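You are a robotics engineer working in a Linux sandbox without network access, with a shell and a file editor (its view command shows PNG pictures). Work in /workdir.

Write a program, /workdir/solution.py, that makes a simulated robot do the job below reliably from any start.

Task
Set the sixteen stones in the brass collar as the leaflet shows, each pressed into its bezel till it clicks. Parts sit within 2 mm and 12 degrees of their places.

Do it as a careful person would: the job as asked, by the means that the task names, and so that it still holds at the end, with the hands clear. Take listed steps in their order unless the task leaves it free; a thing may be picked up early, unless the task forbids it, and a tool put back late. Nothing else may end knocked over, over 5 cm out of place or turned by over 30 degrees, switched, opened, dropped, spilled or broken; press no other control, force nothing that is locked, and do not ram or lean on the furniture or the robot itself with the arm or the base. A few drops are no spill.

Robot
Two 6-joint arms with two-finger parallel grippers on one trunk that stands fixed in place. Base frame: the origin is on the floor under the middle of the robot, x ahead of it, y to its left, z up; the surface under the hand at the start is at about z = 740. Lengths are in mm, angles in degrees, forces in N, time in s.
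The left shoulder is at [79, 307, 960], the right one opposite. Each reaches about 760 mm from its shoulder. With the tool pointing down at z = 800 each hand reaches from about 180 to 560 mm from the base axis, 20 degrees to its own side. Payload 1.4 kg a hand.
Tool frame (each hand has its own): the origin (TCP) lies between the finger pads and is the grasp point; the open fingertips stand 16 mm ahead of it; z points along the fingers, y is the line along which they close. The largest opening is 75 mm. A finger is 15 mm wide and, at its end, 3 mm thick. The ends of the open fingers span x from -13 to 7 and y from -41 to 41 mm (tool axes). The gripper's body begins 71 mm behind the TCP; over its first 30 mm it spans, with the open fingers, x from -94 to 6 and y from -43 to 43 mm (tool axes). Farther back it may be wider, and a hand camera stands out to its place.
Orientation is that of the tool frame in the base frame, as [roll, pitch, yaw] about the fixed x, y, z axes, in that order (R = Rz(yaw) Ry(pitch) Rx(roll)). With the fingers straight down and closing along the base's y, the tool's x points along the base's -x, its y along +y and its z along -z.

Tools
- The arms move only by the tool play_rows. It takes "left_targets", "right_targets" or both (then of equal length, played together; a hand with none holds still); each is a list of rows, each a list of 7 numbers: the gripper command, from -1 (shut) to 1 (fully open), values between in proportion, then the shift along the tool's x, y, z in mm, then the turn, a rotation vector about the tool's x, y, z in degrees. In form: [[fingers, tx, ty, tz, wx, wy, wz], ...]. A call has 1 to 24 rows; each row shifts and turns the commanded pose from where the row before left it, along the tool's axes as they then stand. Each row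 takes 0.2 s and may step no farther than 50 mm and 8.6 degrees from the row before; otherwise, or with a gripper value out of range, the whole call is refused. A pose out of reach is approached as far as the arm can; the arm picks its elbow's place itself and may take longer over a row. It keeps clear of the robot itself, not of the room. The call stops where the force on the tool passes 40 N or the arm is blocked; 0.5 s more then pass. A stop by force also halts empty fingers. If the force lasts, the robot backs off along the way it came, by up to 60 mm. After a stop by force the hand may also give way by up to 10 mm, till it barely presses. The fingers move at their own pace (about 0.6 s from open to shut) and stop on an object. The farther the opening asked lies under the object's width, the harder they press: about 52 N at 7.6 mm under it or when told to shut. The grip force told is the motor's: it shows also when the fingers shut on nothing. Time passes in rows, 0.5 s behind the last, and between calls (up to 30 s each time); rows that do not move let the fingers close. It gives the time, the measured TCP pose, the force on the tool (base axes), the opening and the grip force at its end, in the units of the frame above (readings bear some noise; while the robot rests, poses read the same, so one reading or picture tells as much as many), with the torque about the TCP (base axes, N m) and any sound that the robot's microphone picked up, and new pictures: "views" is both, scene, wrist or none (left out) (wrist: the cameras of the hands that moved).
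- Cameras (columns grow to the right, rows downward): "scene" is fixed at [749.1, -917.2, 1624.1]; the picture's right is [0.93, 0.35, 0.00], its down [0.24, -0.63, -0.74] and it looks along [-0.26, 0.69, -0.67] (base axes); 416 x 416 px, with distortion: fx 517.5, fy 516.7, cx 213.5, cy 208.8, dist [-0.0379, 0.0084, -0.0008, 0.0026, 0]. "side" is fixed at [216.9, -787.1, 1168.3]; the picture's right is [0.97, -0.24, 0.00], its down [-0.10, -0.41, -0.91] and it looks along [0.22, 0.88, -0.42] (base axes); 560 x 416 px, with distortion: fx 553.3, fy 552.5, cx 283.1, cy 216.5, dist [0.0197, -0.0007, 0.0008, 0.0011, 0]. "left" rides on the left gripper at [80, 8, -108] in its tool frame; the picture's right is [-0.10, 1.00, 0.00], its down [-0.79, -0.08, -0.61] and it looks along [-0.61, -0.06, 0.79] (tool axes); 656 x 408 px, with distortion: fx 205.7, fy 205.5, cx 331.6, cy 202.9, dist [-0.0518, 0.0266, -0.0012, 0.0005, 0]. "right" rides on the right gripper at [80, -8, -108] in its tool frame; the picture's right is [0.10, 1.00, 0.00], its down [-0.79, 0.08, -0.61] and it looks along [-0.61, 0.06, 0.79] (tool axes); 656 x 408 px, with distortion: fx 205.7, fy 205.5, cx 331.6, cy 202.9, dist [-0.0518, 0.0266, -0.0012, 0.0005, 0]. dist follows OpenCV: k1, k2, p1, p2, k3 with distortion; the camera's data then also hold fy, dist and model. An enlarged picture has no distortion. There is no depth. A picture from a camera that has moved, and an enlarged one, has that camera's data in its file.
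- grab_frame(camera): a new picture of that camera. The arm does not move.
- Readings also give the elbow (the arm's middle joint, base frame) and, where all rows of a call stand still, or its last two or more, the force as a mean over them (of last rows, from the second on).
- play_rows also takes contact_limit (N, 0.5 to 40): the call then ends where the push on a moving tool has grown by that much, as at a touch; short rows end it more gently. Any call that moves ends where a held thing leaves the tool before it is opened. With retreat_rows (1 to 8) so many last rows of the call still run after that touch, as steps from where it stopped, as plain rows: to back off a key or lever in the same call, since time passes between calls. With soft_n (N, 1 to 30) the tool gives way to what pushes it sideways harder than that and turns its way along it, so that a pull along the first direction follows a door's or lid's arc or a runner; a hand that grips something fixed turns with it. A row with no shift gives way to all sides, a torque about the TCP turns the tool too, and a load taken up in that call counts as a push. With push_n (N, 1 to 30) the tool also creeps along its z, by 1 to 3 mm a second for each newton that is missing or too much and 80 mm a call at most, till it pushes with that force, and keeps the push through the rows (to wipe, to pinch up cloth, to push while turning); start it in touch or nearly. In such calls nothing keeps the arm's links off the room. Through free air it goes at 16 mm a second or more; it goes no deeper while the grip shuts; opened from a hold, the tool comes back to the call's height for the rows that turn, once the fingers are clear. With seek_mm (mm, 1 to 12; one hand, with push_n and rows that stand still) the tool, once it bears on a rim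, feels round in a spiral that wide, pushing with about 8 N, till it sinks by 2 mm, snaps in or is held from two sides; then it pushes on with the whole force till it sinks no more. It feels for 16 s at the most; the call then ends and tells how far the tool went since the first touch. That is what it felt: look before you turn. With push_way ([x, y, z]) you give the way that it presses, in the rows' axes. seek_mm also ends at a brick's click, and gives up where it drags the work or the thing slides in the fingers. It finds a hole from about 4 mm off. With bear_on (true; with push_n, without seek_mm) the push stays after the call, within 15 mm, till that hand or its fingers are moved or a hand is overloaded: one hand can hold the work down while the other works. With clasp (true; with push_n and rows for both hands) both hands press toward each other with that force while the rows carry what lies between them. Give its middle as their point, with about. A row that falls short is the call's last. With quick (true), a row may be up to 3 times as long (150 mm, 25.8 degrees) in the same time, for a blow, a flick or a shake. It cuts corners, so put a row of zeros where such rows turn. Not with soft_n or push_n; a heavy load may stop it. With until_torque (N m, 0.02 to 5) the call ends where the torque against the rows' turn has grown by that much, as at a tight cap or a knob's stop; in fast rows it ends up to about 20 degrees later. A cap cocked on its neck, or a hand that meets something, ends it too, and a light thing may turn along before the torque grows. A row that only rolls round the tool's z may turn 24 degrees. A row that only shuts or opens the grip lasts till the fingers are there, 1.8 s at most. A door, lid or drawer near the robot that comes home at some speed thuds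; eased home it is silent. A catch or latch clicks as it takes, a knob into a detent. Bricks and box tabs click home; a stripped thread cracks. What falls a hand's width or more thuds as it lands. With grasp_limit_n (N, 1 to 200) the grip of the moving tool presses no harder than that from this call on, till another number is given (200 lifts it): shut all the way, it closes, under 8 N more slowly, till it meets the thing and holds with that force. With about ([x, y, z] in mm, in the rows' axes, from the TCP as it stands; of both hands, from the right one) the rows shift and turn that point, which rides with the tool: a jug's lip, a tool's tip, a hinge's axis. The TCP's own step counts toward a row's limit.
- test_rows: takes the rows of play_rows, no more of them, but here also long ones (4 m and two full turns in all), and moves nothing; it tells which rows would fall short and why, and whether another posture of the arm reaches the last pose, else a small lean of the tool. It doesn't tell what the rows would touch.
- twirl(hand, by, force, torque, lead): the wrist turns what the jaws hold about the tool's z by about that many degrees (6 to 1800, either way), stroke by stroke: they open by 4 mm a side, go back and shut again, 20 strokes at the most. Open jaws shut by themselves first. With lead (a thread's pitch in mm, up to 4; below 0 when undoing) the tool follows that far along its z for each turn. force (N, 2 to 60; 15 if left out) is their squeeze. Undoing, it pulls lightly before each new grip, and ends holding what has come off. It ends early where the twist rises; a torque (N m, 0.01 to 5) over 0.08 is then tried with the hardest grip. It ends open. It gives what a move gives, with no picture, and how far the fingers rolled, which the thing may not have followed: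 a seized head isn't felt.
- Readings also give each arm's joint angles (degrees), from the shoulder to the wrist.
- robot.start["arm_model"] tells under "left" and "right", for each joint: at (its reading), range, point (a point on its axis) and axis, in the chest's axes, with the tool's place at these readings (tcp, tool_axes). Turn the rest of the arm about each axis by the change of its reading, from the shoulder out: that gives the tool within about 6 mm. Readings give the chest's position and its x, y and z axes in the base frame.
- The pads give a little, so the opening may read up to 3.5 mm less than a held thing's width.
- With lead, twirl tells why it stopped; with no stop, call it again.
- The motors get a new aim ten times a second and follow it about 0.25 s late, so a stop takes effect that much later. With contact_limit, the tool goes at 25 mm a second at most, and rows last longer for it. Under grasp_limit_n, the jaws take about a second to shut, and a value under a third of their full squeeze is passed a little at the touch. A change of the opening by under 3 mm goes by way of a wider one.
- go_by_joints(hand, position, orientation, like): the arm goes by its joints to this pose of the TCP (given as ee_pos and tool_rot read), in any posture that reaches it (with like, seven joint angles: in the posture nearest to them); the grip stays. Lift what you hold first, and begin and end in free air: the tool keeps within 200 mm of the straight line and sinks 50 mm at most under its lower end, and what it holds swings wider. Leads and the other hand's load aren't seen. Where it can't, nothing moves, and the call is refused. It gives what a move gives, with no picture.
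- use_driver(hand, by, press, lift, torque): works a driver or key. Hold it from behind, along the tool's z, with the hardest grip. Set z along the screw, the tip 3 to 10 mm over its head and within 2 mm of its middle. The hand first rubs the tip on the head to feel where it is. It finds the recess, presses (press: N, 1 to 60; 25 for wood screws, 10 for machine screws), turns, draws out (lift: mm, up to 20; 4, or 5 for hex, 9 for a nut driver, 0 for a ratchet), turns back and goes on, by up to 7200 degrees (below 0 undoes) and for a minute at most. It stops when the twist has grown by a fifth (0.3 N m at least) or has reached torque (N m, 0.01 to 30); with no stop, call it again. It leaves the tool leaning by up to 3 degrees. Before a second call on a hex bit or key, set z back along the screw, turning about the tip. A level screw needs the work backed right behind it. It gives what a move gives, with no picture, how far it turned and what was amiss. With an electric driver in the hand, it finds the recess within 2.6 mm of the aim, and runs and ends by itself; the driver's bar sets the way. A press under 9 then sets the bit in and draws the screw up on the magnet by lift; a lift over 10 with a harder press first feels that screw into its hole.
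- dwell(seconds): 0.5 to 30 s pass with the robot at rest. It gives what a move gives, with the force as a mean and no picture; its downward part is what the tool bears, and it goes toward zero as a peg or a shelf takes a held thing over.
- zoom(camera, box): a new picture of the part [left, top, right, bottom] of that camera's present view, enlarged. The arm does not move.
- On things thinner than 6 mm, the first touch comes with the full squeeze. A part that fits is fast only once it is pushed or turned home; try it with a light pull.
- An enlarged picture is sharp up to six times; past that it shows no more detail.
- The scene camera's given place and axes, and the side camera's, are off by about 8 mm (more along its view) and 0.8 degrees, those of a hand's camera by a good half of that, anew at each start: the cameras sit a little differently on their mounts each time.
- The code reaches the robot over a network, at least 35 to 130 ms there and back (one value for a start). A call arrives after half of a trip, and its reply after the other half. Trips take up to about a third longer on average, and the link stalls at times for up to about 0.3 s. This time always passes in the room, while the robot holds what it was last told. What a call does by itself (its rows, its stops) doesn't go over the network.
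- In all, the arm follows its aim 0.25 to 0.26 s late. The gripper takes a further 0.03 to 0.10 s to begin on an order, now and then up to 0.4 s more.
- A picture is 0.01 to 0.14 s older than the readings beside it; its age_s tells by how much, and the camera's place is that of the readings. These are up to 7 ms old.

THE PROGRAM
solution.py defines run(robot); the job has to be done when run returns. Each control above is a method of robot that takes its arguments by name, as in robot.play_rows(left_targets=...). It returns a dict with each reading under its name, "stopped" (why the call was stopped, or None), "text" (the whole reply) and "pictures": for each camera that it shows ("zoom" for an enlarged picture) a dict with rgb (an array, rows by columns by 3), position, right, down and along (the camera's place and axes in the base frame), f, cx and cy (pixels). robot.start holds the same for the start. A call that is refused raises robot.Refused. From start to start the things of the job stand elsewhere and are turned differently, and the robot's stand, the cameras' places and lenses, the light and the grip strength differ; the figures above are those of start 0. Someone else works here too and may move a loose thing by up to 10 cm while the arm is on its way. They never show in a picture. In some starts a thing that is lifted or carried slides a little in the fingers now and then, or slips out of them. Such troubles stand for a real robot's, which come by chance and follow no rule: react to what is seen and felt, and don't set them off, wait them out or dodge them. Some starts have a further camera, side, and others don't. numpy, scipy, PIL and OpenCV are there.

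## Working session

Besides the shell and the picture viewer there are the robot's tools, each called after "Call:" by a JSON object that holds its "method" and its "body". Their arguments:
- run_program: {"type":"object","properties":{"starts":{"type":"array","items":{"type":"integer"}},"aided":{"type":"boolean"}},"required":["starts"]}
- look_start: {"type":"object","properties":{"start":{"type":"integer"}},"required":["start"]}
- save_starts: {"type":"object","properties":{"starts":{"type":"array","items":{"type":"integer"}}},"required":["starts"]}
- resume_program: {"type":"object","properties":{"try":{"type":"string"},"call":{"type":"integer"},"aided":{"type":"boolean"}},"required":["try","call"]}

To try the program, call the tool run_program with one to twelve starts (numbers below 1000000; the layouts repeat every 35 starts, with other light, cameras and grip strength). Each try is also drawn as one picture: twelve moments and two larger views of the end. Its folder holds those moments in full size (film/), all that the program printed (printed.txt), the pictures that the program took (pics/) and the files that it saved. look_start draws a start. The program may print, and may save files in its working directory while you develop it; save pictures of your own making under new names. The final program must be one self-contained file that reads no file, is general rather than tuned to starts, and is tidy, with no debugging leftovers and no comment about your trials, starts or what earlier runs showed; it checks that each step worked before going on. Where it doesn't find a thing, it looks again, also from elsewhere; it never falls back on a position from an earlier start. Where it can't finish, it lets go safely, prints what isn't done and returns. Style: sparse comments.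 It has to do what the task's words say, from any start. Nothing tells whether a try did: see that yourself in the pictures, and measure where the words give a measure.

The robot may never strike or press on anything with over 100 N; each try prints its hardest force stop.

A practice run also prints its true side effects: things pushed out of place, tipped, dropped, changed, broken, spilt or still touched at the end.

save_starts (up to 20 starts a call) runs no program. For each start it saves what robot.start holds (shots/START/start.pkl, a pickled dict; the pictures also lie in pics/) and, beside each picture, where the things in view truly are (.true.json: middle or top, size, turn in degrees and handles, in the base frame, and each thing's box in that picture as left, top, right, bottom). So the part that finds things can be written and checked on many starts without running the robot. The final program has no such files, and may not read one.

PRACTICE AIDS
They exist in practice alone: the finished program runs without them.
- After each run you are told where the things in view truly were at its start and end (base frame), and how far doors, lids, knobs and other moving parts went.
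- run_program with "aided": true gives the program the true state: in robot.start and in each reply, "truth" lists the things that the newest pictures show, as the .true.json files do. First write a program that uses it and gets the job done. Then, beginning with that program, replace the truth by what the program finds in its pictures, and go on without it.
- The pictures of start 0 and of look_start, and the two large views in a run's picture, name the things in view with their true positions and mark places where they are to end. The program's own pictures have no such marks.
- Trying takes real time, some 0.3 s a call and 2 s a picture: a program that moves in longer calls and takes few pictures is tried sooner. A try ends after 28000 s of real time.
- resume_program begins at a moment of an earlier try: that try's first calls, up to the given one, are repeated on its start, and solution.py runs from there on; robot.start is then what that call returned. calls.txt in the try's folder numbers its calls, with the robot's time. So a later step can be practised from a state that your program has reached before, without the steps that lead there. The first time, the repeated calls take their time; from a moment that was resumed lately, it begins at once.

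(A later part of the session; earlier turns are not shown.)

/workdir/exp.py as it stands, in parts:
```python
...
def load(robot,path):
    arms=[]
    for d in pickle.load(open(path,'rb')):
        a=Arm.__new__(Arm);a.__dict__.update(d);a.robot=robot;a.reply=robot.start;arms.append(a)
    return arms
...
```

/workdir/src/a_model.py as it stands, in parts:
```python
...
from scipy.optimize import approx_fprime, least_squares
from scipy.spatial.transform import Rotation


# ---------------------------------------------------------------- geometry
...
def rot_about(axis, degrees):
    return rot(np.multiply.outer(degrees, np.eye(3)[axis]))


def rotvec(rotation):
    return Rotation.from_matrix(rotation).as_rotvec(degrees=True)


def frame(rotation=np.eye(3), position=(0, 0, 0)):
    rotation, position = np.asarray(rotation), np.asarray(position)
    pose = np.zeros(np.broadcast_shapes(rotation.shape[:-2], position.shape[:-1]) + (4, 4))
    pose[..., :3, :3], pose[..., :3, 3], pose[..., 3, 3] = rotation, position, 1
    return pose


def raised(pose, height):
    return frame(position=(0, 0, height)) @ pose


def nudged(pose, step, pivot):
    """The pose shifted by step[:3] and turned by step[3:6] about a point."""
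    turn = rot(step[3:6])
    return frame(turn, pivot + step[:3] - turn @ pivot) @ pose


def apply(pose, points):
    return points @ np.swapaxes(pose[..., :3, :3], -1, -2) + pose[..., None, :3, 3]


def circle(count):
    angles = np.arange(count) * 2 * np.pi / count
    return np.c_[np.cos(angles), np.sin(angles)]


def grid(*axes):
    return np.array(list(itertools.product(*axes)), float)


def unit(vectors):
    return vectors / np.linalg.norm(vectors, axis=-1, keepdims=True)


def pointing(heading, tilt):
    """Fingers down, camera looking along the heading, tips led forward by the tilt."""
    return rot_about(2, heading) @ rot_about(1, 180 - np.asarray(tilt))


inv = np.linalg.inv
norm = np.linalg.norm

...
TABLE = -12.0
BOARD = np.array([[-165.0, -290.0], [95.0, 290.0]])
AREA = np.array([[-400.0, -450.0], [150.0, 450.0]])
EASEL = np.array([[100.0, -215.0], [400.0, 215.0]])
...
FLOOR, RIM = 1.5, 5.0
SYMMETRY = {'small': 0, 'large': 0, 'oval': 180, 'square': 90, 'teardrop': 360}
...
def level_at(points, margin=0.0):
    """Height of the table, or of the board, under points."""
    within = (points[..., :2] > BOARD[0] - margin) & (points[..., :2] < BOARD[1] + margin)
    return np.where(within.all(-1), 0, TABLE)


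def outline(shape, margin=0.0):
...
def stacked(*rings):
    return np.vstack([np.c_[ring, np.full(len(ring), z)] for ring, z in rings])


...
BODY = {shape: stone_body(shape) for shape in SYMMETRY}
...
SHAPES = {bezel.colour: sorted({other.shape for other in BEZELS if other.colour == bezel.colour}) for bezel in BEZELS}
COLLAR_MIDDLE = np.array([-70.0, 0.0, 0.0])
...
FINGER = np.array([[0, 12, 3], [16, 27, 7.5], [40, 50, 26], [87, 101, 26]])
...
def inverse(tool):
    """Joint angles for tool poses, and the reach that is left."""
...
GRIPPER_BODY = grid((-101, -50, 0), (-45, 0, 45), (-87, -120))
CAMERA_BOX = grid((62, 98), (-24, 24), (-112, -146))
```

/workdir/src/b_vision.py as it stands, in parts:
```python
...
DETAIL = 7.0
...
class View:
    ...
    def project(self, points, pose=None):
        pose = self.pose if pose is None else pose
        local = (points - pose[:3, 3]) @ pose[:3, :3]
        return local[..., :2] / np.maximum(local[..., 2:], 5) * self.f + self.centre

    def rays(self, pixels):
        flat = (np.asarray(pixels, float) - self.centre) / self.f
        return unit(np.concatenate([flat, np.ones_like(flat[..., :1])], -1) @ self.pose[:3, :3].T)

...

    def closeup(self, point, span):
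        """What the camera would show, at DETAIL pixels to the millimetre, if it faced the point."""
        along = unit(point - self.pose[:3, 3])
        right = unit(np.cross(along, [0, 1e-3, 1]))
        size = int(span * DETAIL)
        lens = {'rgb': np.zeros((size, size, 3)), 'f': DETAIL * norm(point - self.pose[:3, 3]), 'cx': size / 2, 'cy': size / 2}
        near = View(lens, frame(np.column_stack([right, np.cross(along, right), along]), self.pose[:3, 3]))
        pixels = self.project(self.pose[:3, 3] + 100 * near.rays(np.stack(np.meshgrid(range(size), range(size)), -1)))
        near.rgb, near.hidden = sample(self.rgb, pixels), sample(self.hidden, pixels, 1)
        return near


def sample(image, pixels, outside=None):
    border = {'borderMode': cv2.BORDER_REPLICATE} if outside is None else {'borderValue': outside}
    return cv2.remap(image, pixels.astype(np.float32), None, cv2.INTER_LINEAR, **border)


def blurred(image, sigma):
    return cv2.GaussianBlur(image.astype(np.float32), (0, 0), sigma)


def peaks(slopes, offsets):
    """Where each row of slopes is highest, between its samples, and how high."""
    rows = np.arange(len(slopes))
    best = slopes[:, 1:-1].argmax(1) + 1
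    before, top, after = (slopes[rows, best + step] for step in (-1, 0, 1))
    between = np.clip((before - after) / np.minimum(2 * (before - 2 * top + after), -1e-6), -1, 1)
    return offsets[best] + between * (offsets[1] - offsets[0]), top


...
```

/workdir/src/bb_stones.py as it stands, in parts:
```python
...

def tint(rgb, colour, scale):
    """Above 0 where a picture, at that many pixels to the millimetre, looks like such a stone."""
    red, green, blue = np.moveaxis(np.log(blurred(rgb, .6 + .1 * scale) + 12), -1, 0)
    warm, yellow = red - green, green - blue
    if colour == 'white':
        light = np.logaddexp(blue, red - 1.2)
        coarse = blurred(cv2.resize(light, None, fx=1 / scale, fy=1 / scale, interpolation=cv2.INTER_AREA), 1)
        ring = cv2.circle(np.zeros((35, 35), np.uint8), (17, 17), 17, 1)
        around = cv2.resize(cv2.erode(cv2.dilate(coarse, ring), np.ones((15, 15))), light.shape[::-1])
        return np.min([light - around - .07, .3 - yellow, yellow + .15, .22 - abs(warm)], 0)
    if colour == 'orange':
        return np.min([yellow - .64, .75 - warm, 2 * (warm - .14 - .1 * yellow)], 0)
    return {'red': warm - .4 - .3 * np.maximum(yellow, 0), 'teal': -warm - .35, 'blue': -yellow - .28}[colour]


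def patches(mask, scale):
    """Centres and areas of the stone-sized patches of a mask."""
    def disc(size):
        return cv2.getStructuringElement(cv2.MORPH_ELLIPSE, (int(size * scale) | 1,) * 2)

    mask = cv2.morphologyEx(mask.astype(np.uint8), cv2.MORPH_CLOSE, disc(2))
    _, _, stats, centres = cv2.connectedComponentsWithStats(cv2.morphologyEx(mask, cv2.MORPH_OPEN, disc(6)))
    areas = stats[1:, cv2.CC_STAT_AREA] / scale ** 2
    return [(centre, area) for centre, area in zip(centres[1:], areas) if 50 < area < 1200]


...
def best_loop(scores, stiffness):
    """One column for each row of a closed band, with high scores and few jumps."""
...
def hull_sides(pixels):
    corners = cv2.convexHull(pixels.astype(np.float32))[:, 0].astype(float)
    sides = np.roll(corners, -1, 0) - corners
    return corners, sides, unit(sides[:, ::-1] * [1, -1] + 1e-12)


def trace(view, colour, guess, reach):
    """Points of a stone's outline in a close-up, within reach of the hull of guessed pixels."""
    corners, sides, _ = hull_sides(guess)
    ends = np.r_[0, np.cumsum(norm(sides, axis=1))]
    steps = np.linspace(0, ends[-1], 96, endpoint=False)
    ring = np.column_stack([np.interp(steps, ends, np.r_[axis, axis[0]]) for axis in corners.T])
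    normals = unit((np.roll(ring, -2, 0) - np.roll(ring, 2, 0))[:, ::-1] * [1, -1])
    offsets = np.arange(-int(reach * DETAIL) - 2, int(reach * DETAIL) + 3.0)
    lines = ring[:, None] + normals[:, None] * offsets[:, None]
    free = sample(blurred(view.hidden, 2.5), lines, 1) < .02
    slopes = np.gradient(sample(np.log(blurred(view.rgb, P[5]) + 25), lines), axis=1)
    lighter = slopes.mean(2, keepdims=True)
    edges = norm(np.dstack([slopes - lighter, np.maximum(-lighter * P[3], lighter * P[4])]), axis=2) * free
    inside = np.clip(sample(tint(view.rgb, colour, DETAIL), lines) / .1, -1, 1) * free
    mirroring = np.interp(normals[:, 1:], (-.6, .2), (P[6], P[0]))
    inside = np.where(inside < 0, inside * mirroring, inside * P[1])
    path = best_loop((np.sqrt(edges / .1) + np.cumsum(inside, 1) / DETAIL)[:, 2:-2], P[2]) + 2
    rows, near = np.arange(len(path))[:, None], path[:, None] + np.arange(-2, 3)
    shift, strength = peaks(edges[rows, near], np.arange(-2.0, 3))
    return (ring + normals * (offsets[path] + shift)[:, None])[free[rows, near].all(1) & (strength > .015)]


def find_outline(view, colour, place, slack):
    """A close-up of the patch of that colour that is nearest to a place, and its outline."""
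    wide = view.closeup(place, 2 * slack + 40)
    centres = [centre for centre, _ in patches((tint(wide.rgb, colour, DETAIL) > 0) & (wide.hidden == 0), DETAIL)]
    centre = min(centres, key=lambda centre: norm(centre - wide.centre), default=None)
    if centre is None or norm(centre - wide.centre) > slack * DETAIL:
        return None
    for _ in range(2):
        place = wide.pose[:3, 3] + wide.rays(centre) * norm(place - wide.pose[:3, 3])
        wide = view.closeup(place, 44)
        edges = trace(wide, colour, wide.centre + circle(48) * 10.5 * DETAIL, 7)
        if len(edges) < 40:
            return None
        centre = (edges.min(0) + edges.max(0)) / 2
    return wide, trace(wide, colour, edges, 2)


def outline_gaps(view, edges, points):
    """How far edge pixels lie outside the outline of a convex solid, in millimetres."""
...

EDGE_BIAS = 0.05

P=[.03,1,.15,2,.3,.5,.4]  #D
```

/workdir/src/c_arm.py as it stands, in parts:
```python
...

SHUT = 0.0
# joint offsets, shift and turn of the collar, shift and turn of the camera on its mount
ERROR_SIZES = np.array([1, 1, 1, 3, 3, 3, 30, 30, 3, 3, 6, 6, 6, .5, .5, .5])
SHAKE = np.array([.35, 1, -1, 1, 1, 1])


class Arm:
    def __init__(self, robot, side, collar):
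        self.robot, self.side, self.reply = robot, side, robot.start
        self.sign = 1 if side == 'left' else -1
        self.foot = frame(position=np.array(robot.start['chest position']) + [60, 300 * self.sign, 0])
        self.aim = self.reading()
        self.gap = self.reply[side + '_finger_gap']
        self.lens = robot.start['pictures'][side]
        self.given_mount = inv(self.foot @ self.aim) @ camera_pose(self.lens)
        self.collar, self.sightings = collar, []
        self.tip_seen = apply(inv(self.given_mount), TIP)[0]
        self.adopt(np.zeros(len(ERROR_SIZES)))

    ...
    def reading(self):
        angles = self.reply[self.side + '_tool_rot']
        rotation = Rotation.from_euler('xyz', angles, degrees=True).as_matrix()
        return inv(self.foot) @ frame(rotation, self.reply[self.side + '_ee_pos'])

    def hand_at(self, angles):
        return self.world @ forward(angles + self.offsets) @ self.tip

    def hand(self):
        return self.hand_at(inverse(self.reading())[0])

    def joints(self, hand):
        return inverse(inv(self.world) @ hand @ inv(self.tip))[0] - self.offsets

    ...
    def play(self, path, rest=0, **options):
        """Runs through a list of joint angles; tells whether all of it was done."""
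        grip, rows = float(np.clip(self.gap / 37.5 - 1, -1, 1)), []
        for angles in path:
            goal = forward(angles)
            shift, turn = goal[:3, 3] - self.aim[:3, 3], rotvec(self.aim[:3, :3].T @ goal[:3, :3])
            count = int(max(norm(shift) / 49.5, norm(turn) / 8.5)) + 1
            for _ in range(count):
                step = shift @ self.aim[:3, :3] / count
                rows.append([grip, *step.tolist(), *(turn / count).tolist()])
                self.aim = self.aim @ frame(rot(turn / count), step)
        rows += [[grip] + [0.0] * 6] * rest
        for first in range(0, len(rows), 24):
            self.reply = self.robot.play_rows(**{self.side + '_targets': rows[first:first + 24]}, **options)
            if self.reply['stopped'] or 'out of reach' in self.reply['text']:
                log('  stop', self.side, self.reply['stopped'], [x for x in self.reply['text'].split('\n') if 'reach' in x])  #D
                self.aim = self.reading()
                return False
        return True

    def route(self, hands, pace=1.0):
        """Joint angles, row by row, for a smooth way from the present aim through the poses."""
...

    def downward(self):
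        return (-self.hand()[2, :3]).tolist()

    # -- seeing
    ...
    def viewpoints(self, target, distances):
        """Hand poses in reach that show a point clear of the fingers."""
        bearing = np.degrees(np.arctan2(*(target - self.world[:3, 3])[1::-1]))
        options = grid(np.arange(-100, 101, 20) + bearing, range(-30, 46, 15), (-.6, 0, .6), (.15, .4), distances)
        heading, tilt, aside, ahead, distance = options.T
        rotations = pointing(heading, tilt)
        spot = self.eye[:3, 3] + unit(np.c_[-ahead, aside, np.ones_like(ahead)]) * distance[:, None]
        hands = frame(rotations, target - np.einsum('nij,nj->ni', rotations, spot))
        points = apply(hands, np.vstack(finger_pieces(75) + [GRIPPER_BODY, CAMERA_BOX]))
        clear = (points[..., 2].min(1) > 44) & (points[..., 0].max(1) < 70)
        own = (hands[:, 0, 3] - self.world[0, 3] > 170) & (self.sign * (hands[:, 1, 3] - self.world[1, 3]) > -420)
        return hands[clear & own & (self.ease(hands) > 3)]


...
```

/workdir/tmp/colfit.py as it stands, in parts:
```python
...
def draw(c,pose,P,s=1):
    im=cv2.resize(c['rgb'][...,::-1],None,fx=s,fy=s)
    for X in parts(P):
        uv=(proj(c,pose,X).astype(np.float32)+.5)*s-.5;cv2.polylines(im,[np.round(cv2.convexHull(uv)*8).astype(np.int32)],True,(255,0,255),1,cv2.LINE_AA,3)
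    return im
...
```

```bash
cd /workdir; python - <<'E'
s=open('src/bb_stones.py').read()
a=s.index("def trace(view")
s=s[:a]+'''def trace(view, colour, guess, reach):
    """Points of a stone's outline in a close-up, within reach of the hull of guessed pixels."""
    corners, sides, _ = hull_sides(guess)
    ends = np.r_[0, np.cumsum(norm(sides, axis=1))]
    steps = np.linspace(0, ends[-1], 96, endpoint=False)
    ring = np.column_stack([np.interp(steps, ends, np.r_[axis, axis[0]]) for axis in corners.T])
    normals = unit((np.roll(ring, -2, 0) - np.roll(ring, 2, 0))[:, ::-1] * [1, -1])
    offsets = np.arange(-int(reach * DETAIL) - 2, int(reach * DETAIL) + 3.0)
    lines = ring[:, None] + normals[:, None] * offsets[:, None]
    free = sample(blurred(view.hidden, 2.5), lines, 1) < .02
    slopes = np.gradient(sample(np.log(blurred(view.rgb, .5) + 25), lines), axis=1)
    lighter = slopes.mean(2, keepdims=True)
    # A shadow's far side grows lighter, and a stone's lower wall mirrors the table.
    edges = norm(np.dstack([slopes - lighter, np.maximum(-2 * lighter, .3 * lighter)]), axis=2) * free
    inside = np.clip(sample(tint(view.rgb, colour, DETAIL), lines) / .1, -1, 1) * free
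    inside = np.where(inside < 0, inside * np.interp(normals[:, 1:], (-.6, .2), (.4, .03)), inside)
    path = best_loop((np.sqrt(edges / .1) + np.cumsum(inside, 1) / DETAIL)[:, 2:-2], .12) + 2
    rows, near = np.arange(len(path))[:, None], path[:, None] + np.arange(-2, 3)
    shift, strength = peaks(edges[rows, near], np.arange(-2.0, 3))
    return (ring + normals * (offsets[path] + shift)[:, None])[free[rows, near].all(1) & (strength > .015)]


def find_outline(view, colour, place, slack, relief):
    """A close-up of the patch of that colour that is nearest to a place, and its outline."""
    near = view.closeup(place, 2 * slack + 40)
    centres = [centre for centre, _ in patches((tint(near.rgb, colour, DETAIL) > 0) & (near.hidden == 0), DETAIL)]
    centre = min(centres, key=lambda centre: norm(centre - near.centre), default=None)
    if centre is None or norm(centre - near.centre) > slack * DETAIL:
        return None
    for _ in range(2):
        place = near.pose[:3, 3] + near.rays(centre) * norm(place - near.pose[:3, 3])
        near = view.closeup(place, 44, relief)
        edges = trace(near, colour, near.centre + circle(48) * 10.5 * DETAIL, 7)
        if len(edges) < 30:
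            return None
        centre = (edges.min(0) + edges.max(0)) / 2
    edges = trace(near, colour, edges, 2)
    return (near, edges) if len(edges) >= 30 else None


def outline_gaps(view, edges, points):
    """How far edge pixels lie outside the outline of a convex solid, in millimetres."""
    corners, _, normals = hull_sides(view.project(points))
    return (edges @ normals.T - (corners * normals).sum(1)).max(1) / DETAIL + EDGE_BIAS


def fit_outlines(outlines, shape, pose, turns, shifts):
    """Fits one turn, and a shift for each outline; the rows of turns and shifts are likely steps.

    Returns the mean pose and each outline's misfit.
    """
    def poses(amounts):
        turn = amounts[:len(turns)] @ turns
        return [nudged(pose, np.r_[part @ shifts, turn], pose[:3, 3])
                for part in amounts[len(turns):].reshape(len(outlines), -1)]

    def gaps(amounts):
        return [outline_gaps(*seen, apply(moved, BODY[shape])) for seen, moved in zip(outlines, poses(amounts))]

    def misfit(amounts):
        return np.concatenate(gaps(amounts) + [amounts * .15])

    amounts = np.zeros(len(turns) + len(shifts) * len(outlines))
    for scale in (1.0, .15):
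        amounts = least_squares(misfit, amounts, lambda x: approx_fprime(x, misfit, .003), loss='cauchy',
                                f_scale=scale, max_nfev=12, ftol=1e-3).x
    return np.mean(poses(amounts), 0), np.array([.15 * np.log1p((part / .15) ** 2).mean() ** .5 for part in gaps(amounts)])


def follow(view, stone, pose, turns, shifts, reaches=(3, 1)):
    """Refits a stone that lies near a known pose; returns the pose and the misfit."""
    near, fitted = view.closeup(pose[:3, 3], 44), pose
    for reach in reaches:
        edges = trace(near, stone.colour, near.project(apply(fitted, BODY[stone.shape])), reach)
        if len(edges) < 20:
            return pose, np.inf
        fitted, (misfit,) = fit_outlines([(near, edges)], stone.shape, pose, turns, shifts)
    draw(near, [apply(fitted, BODY[stone.shape])], edges)  #D
    return fitted, misfit


def orientations(shape):
    tilts = [(tilt, way) for tilt in range(0, 181, 15)
             for way in np.linspace(0, 360, int(24 * np.sin(np.radians(tilt))) + 1, endpoint=False)]
    tilt, way, spin = np.array([(*lean, spin) for lean in tilts for spin in range(0, SYMMETRY[shape] or 1, 15)]).T
    return rot_about(2, way) @ rot_about(1, tilt) @ rot_about(2, spin)


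def rough_misfits(view, edges, shape, rotations, place):
    """Compares the outline's extent in all directions with that of the stone, turned in those ways."""
    ways = circle(24)
    broken = np.maximum(*(norm(edges - np.roll(edges, step, 0), axis=1) for step in (1, -1))) > 3 * DETAIL
    whole = ~broken[(edges @ ways.T).argmax(0)]
    ways = ways[whole] if whole.sum() > 6 else ways
    seen = (edges @ ways.T).max(0) / view.scale(place)
    extents = (BODY[shape][::2] @ (np.swapaxes(rotations, 1, 2) @ view.pose[:3, :2] @ ways.T)).max(1)
    return np.abs((extents - seen) @ (np.eye(len(ways)) - ways @ np.linalg.pinv(ways))).mean(1)


def meeting_point(outlines):
    """Where the lines of sight to the outlines' middles come nearest to each other."""
    weights, sums = 0, 0
    for view, edges in outlines:
        ray = view.rays((edges.min(0) + edges.max(0)) / 2)
        across = np.eye(3) - .98 * np.outer(ray, ray)
        weights, sums = weights + across, sums + across @ (view.pose[:3, 3] + ray * view.f / DETAIL)
    return np.linalg.solve(weights, sums)


def identify(outlines, colour):
    """The stone that best explains the outlines, or None, and its lead over any other reading."""
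    place, results = meeting_point(outlines), []
    for shape in SHAPES[colour]:
        rotations = orientations(shape)
        costs = np.mean([rough_misfits(*seen, shape, rotations, place) for seen in outlines], 0)
        for _ in range(5):
            best = rotations[costs.argmin()]
            if costs.min() < 1.2:
                pose, misfits = fit_outlines(outlines, shape, frame(best, place), np.eye(3) * 15, np.eye(3) * 4)
                results.append((np.log(misfits).sum() + .1 * (tilt_of(pose) > 10), shape, pose, misfits))
            costs[rotations[:, :, 2] @ best[:, 2] > .8] = 99
    if not results:
        return None, 0
    cost, shape, pose, misfits = min(results, key=lambda result: result[0])
    rivals = [other[0] for other in results if other[1] != shape or other[2][:3, 2] @ pose[:3, 2] < .8]
    log('   id', shape, round(tilt_of(pose)), misfits * 100, round(min(rivals, default=cost + 1) - cost, 2)) if VERBOSE else 0  #D
    if np.sort(misfits)[len(misfits) // 2] > .15:
        return None, 0
    return Stone(colour, shape, pose), min(rivals, default=cost + 1) - cost


class Stone:
    def __init__(self, colour, shape, pose):
        self.colour, self.shape, self.pose = colour, shape, pose
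        self.failed_grasps = []
        if tilt_of(pose) < 10:
            self.pose = flattened(pose)

    @property
    def place(self):
        return self.pose[:3, 3]

    def solid(self):
        return apply(self.pose, BODY[self.shape])

    def settle(self):
        """Takes the arm's errors out of the pose: a stone off the collar rests on the table or the board."""
        bottom = self.solid()[:, 2].min()
        if norm(self.place[:2]) < 130 and self.place[0] < 10 and bottom > 1.5:
            return
        edge = np.minimum(self.place[:2] - BOARD[0], BOARD[1] - self.place[:2])
        level = 0 if edge.min() > 6 or (edge.min() > -6 and bottom > TABLE / 2) else TABLE
        self.pose = raised(self.pose, level - bottom)
        outward = np.eye(3)[edge.argmin()] * np.sign(self.place - [*BOARD.mean(0), 0])
        for _ in range(12):
            if (self.solid()[:, 2] < level_at(self.solid()) - 1).any():
                self.pose = frame(position=outward * .5) @ self.pose
'''
s=s.replace("def tint(rgb","EDGE_BIAS = 0.05\n\n\ndef tint(rgb")
open('src/bb_stones.py','w').write(s)

s=open('src/a_model.py').read()
s=s.replace('''inv = np.linalg.inv
''','''def azimuth(vectors):
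    return np.degrees(np.arctan2(vectors[..., 1], vectors[..., 0]))


def wrapped(degrees, period=360):
    return (degrees + period / 2) % period - period / 2


def tilt_of(pose):
    return np.degrees(np.arccos(np.clip(pose[..., 2, 2], -1, 1)))


def flattened(pose):
    return frame(rot_about(2, azimuth(pose[..., :3, 0])), pose[..., :3, 3])


inv = np.linalg.inv
''')
s=s.replace("CAMERA_BOX = grid((62, 98), (-24, 24), (-112, -146))","CAMERA_BOX = grid((-21, 0, 21), (-29, -15, 0, 15, 29), (-23, -11, 0)) @ rot_about(1, -37.5).T + [73, 0, -124]")
open('src/a_model.py','w').write(s)

s=open('src/b_vision.py').read()
s=s.replace("def closeup(self, point, span):","def closeup(self, point, span, relief=None):")
s=s.replace('''        pixels = self.project(self.pose[:3, 3] + 100 * near.rays(np.stack(np.meshgrid(range(size), range(size)), -1)))
        near.rgb, near.hidden = sample(self.rgb, pixels), sample(self.hidden, pixels, 1)
''','''        rays = near.rays(np.stack(np.meshgrid(range(size), range(size)), -1))
        pixels = self.project(self.pose[:3, 3] + 100 * rays)
        near.rgb, near.hidden = sample(self.rgb, pixels), sample(self.hidden, pixels, 1)
        if relief:
            near.hidden |= relief.screens(self.pose[:3, 3], rays, point)
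''')
open('src/b_vision.py','w').write(s)

s=open('src/c_arm.py').read()
s=s.replace('''SHUT = 0.0
''','')
s=s.replace('''SHAKE = np.array([.35, 1, -1, 1, 1, 1])
''','''SHAKE = np.array([.35, 1, -1, 1, 1, 1])
# degrees that the joints give way for a newton pressed down, by the lever in millimetres
GIVE = np.degrees(1e-3 / np.array([80, 80, 80, 16, 16, 16]))
''')
s=s.replace("self.collar, self.sightings = collar, []","self.collar, self.sightings, self.clicks = collar, [], 0")
s=s.replace('''            if self.reply['stopped'] or''','''            self.clicks += 'snap' in self.reply['text']
            hear(self)  #D
            if self.reply['stopped'] or''')
s=s.replace('''    def downward(self):
        return (-self.hand()[2, :3]).tolist()
''','''    def levers(self, point):
        """How a point that rides with the hand moves for a degree of each joint."""
        angles = inverse(self.reading())[0] + np.vstack([np.zeros(6), np.eye(6) * .01])
        places = apply(self.hand_at(angles), point)[:, 0]
        return (places[1:] - places[0]).T / .01

    def steer(self, point, goal, tolerance):
        """Brings a point of the hand to a goal, mostly by the wrist, whose joints stick least."""
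        for _ in range(10):
            error = goal - apply(self.hand(), point)[0]
            if norm(error[:2]) < tolerance and abs(error[2]) < 1.8:
                return
            error[2] -= np.clip(error[2], -.8, .8)
            levers = self.levers(point) * [.15, .5, .1, 1, 1, 0]
            step = levers.T @ np.linalg.solve(levers @ levers.T + np.eye(3) * .05, .7 * error)
            self.play([inverse(self.aim)[0] + step * [.15, .5, .1, 1, 1, 0]])
        log('   steer left', error)  #D

    def bear_down(self, shift, *forces):
        """Shifts the aim, then lays it so far below that the tips press with those forces, one after the other."""
        path = list(self.route([frame(position=shift) @ self.hand_at(inverse(self.aim)[0])]))
        give = -np.degrees(self.levers(np.zeros(3))[2]) * GIVE
        return self.play(path + [path[-1] + give * force for force in forces])
''')
s=s.replace("bearing = np.degrees(np.arctan2(*(target - self.world[:3, 3])[1::-1]))","bearing = azimuth(target - self.world[:3, 3])")
open('src/c_arm.py','w').write(s)
E
cat > src/e_plan.py <<'E'


# ---------------------------------------------------------------- choosing grasps

MARGINS = (0, 1, 2, 3, 5, 7)
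TILTS = (-38, -28, -18, -8, 2, 12, 22, 30, 37, 43, 48, 52, 56)
DROP = RIM + 4 - FLOOR


class Relief:
    """Heights of all that the hands must keep off, widened by each of the margins."""
    CORNER, SIZE = AREA[0] - 160, (np.ptp(AREA, axis=0) + 320).astype(int)

    def __init__(self, solids):
        heights = np.full(self.SIZE[::-1], TABLE, np.float32)
        solids = [stacked((grid(*BOARD.T), 0)), stacked((grid(*EASEL.T), 300)), *solids]
        for solid in sorted(solids, key=lambda solid: solid[:, 2].max()):
            hull = cv2.convexHull((solid[:, :2] - self.CORNER).astype(np.float32))
            cv2.fillConvexPoly(heights, np.round(hull * 8).astype(np.int32), float(solid[:, 2].max()), shift=3)
        self.maps = np.dstack([cv2.dilate(heights, disc(2 * margin)) for margin in MARGINS])

    def heights(self, points):
        x, y = np.moveaxis(np.clip(points[..., :2] - self.CORNER + .5, 0, self.SIZE - 1).astype(int), -1, 0)
        return self.maps[y, x]

    def crowding(self, points):
        """A cost for each set of points that rises as they come near to something."""
        clear = (points[..., 2:] > self.heights(points) - .6).all(-2)
        return np.array([np.inf, 4, 2.5, 1.5, .8, .25, 0])[clear.sum(-1)]

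    def screens(self, eye, rays, place):
        """Which lines of sight meet something before they come to a stone's place."""
        blocked = False
        for height in level_at(place, -3) + np.arange(2, 15, 2.0):
            points = eye + rays * (height - eye[..., 2:]) / np.minimum(rays[..., 2:], -1e-3)
            before = ((points - place) * rays)[..., :2].sum(-1) < 0
            blocked = blocked | (before & (self.heights(points)[..., 1] > height))
        return blocked


def hand_points(narrow, wide):
    """Points of the hand and of the room that its fingers sweep between two openings."""
    depth, across, outward, sign = grid((0, 4, 8, 13, 19, 27), np.linspace(0, 1, 6), (0, .5, 1), (1, -1)).T
    width, thickness = (np.interp(depth, FINGER[:, 0], FINGER[:, i]) for i in (1, 2))
    y = sign * (narrow[:, None] / 2 * (1 - outward) + (wide[:, None] / 2 + thickness) * outward)
    fingers = np.stack(np.broadcast_arrays(-across * width, y, -depth), -1)
    rest = np.vstack([GRIPPER_BODY, CAMERA_BOX])
    return np.concatenate([fingers, np.broadcast_to(rest, (len(y), *rest.shape))], 1)


def strain(arm, hands):
    """A cost for each pose that rises toward the arm's limits."""
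    ease = np.minimum(arm.ease(hands), arm.ease(raised(hands, 25)) + 1)
    return np.where(ease > 1.5, .12 * np.maximum(10 - ease, 0) + (arm.joints(hands)[..., 4] / 50) ** 2, np.inf)


def contacts(stone, across):
    """Where jaws that close along those directions meet a stone: its wall's line, its width and the wobble."""
    wall, local = outline(stone.shape), across @ stone.pose[:3, :3]
    ways = unit(local[:, :2] + 1e-9)
    one, other = (softmax(sign * ways @ wall.T / .1, axis=1) @ wall for sign in (1, -1))
    skew = np.abs(((one - other) * ways[:, ::-1] * [1, -1]).sum(1))
    lines = np.stack([np.c_[(one + other) / 2, np.full(len(ways), z)] for z in (-4.4, -1.5, 1.4)], 1)
    return apply(stone.pose, lines), np.ptp(stone.solid() @ across.T, axis=0), .5 * skew + 8 * np.abs(local[:, 2])


class Grasps:
    """The best grasp of a stone for each heading and tilt of a hand."""

    def __init__(self, arm, stone, relief):
        first = azimuth(stone.pose[:3, 2 if 25 < tilt_of(stone.pose) < 155 else 0])
        options = grid(first + np.arange(0, 360, 15), TILTS, range(-4, 13, 2), (0, 3.5), (8, 16))
        heading, tilt, ahead, lift, slack = options.T
        rotations = pointing(heading, tilt)
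        lines, width, wobble = contacts(stone, rotations[:, :, 1])
        places = lines[:, 1] - rot_about(2, heading)[:, :, 0] * ahead[:, None]
        places[:, 2] = stone.solid()[:, 2].min() + lift + FINGER[0, 1] * np.sin(np.radians(np.maximum(-tilt, 0)))
        hands = frame(rotations, places)
        x, _, z = np.moveaxis(apply(inv(hands), lines), -1, 0)
        on_pad = np.clip(np.min([-x, -z, .73 * (FINGER[0, 1] + x - .94 * z)], 0), -1, 4.5).mean(1)
        costs = strain(arm, hands) + wobble + .04 * width + .5 * (4.5 - on_pad) + .4 * lift + .5 * (slack < 10)
        for failed in stone.failed_grasps:
            costs += 2.5 * (norm(rotvec(rotations @ failed.T), axis=1) < 25)
        costs[on_pad < 1] = np.inf
        open_ = np.isfinite(costs)
        costs[open_] += relief.crowding(apply(hands[open_], hand_points(width[open_], (width + slack)[open_])))
        rows = costs.reshape(24 * len(TILTS), -1)
        best = (rows.argmin(1) + np.arange(len(rows)) * rows.shape[1])[np.isfinite(rows.min(1))]
        self.hands, self.costs, self.tilts, self.wobble = hands[best], costs[best], tilt[best], wobble[best]
        self.widths, self.gaps, self.lifts = width[best], (width + slack)[best], lift[best]
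        self.held = inv(self.hands) @ stone.pose


class Plan:
    """One grasp, and the hand's pose where it lets go."""

    def __init__(self, arm, stone, grasps, index, end, cost):
        self.arm, self.stone, self.end, self.cost = arm, stone, end, cost
        self.held, self.gap, self.width = grasps.held[index], grasps.gaps[index], grasps.widths[index]
        self.touches = grasps.lifts[index] == 0


def plan_setting(arm, stone, grasps, seat, relief):
    """How to take an upright stone straight to its bezel, if that can be done."""
    if tilt_of(stone.pose) > 0 or not len(grasps.costs):
        return None
    turns = frame(rot_about(2, np.arange(0, 360, SYMMETRY[stone.shape] or 15)))
    ends = (raised(seat, DROP) @ turns)[None] @ inv(grasps.held)[:, None]
    costs = np.where(grasps.wobble < 1, grasps.costs + ((grasps.tilts - 8) / 25) ** 2, np.inf)[:, None] + strain(arm, ends)
    costs += np.abs(wrapped(azimuth(ends[..., :3, 1]) - 90 - azimuth(COLLAR_MIDDLE + [120, 0, 0] - seat[:3, 3]))) / 90
    which, turn = np.nonzero(costs < costs.min() + 8)
    points = hand_points(grasps.widths[which], grasps.widths[which] + 9)
    costs = costs[which, turn] + .6 * relief.crowding(apply(raised(ends[which, turn], -1.5), points))
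    if np.isfinite(costs).any():
        best = costs.argmin()
        return Plan(arm, stone, grasps, which[best], ends[which[best], turn[best]], costs[best])


def plan_relay(arm, stone, grasps, spot):
    """How to put a stone down at a handy spot, as upright and as well turned as can be."""
    if not len(grasps.costs):
        return None
    heading, tilt = grid(range(0, 360, 15), TILTS[:-2]).T
    ends = frame(pointing(heading, tilt), spot)
    poses = ends[None] @ grasps.held[:, None]
    leans = tilt_of(poses)
    costs = grasps.costs[:, None] + strain(arm, ends) + np.interp(leans, (0, 25, 45, 95, 180), (0, 2, 9, 11, 25))
    if SYMMETRY[stone.shape]:
        costs += (leans < 45) * np.abs(wrapped(azimuth(poses[..., :3, 0]), SYMMETRY[stone.shape])) / 25
    which, end = np.unravel_index(costs.argmin(), costs.shape)
    if np.isfinite(costs.min()):
        return Plan(arm, stone, grasps, which, ends[end], costs.min())
E
python - <<'E'
s=open('/workdir/src/bb_stones.py').read()
s=s.replace('''    def disc(size):
        return cv2.getStructuringElement(cv2.MORPH_ELLIPSE, (int(size * scale) | 1,) * 2)

''','').replace("disc(2))","disc(2 * scale))").replace("disc(6))","disc(6 * scale))")
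open('/workdir/src/bb_stones.py','w').write(s)
s=open('/workdir/src/b_vision.py').read()
s=s.replace("def peaks(slopes",'''def disc(size):
    return cv2.getStructuringElement(cv2.MORPH_ELLIPSE, (int(size) | 1,) * 2)


def peaks(slopes''')
open('/workdir/src/b_vision.py','w').write(s)
s=open('/workdir/src/a_model.py').read()
s=s.replace("from scipy.spatial.transform import Rotation\n","from scipy.spatial.transform import Rotation\nfrom scipy.special import softmax\n")
open('/workdir/src/a_model.py','w').write(s)
E
python -c "
import json,glob
d=json.load(open(glob.glob('/workdir/shots/9/**/*scene.true.json',recursive=True)[0]));d=d if isinstance(d,list) else list(d.values())[0];print([t for t in d if t.get('tilt',0)>3][:2])"; ls shots/9 shots/9/* | head -20
```

```text
shots/9/start.pkl

shots/9:
pics
start.pkl

shots/9/pics:
000_left.json
000_left.png
000_left.true.json
000_right.json
000_right.png
000_right.true.json
000_scene.json
000_scene.png
000_scene.true.json
000_side.json
000_side.png
000_side.true.jsonTraceback (most recent call last):
  File "<string>", line 3, in <module>
    d=json.load(open(glob.glob('/workdir/shots/9/**/*scene.true.json',recursive=True)[0]));d=d if isinstance(d,list) else list(d.values())[0];print([t for t in d if t.get('tilt',0)>3][:2])
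                                                                                                                                                                ^
TypeError: 'float' object is not iterable
```

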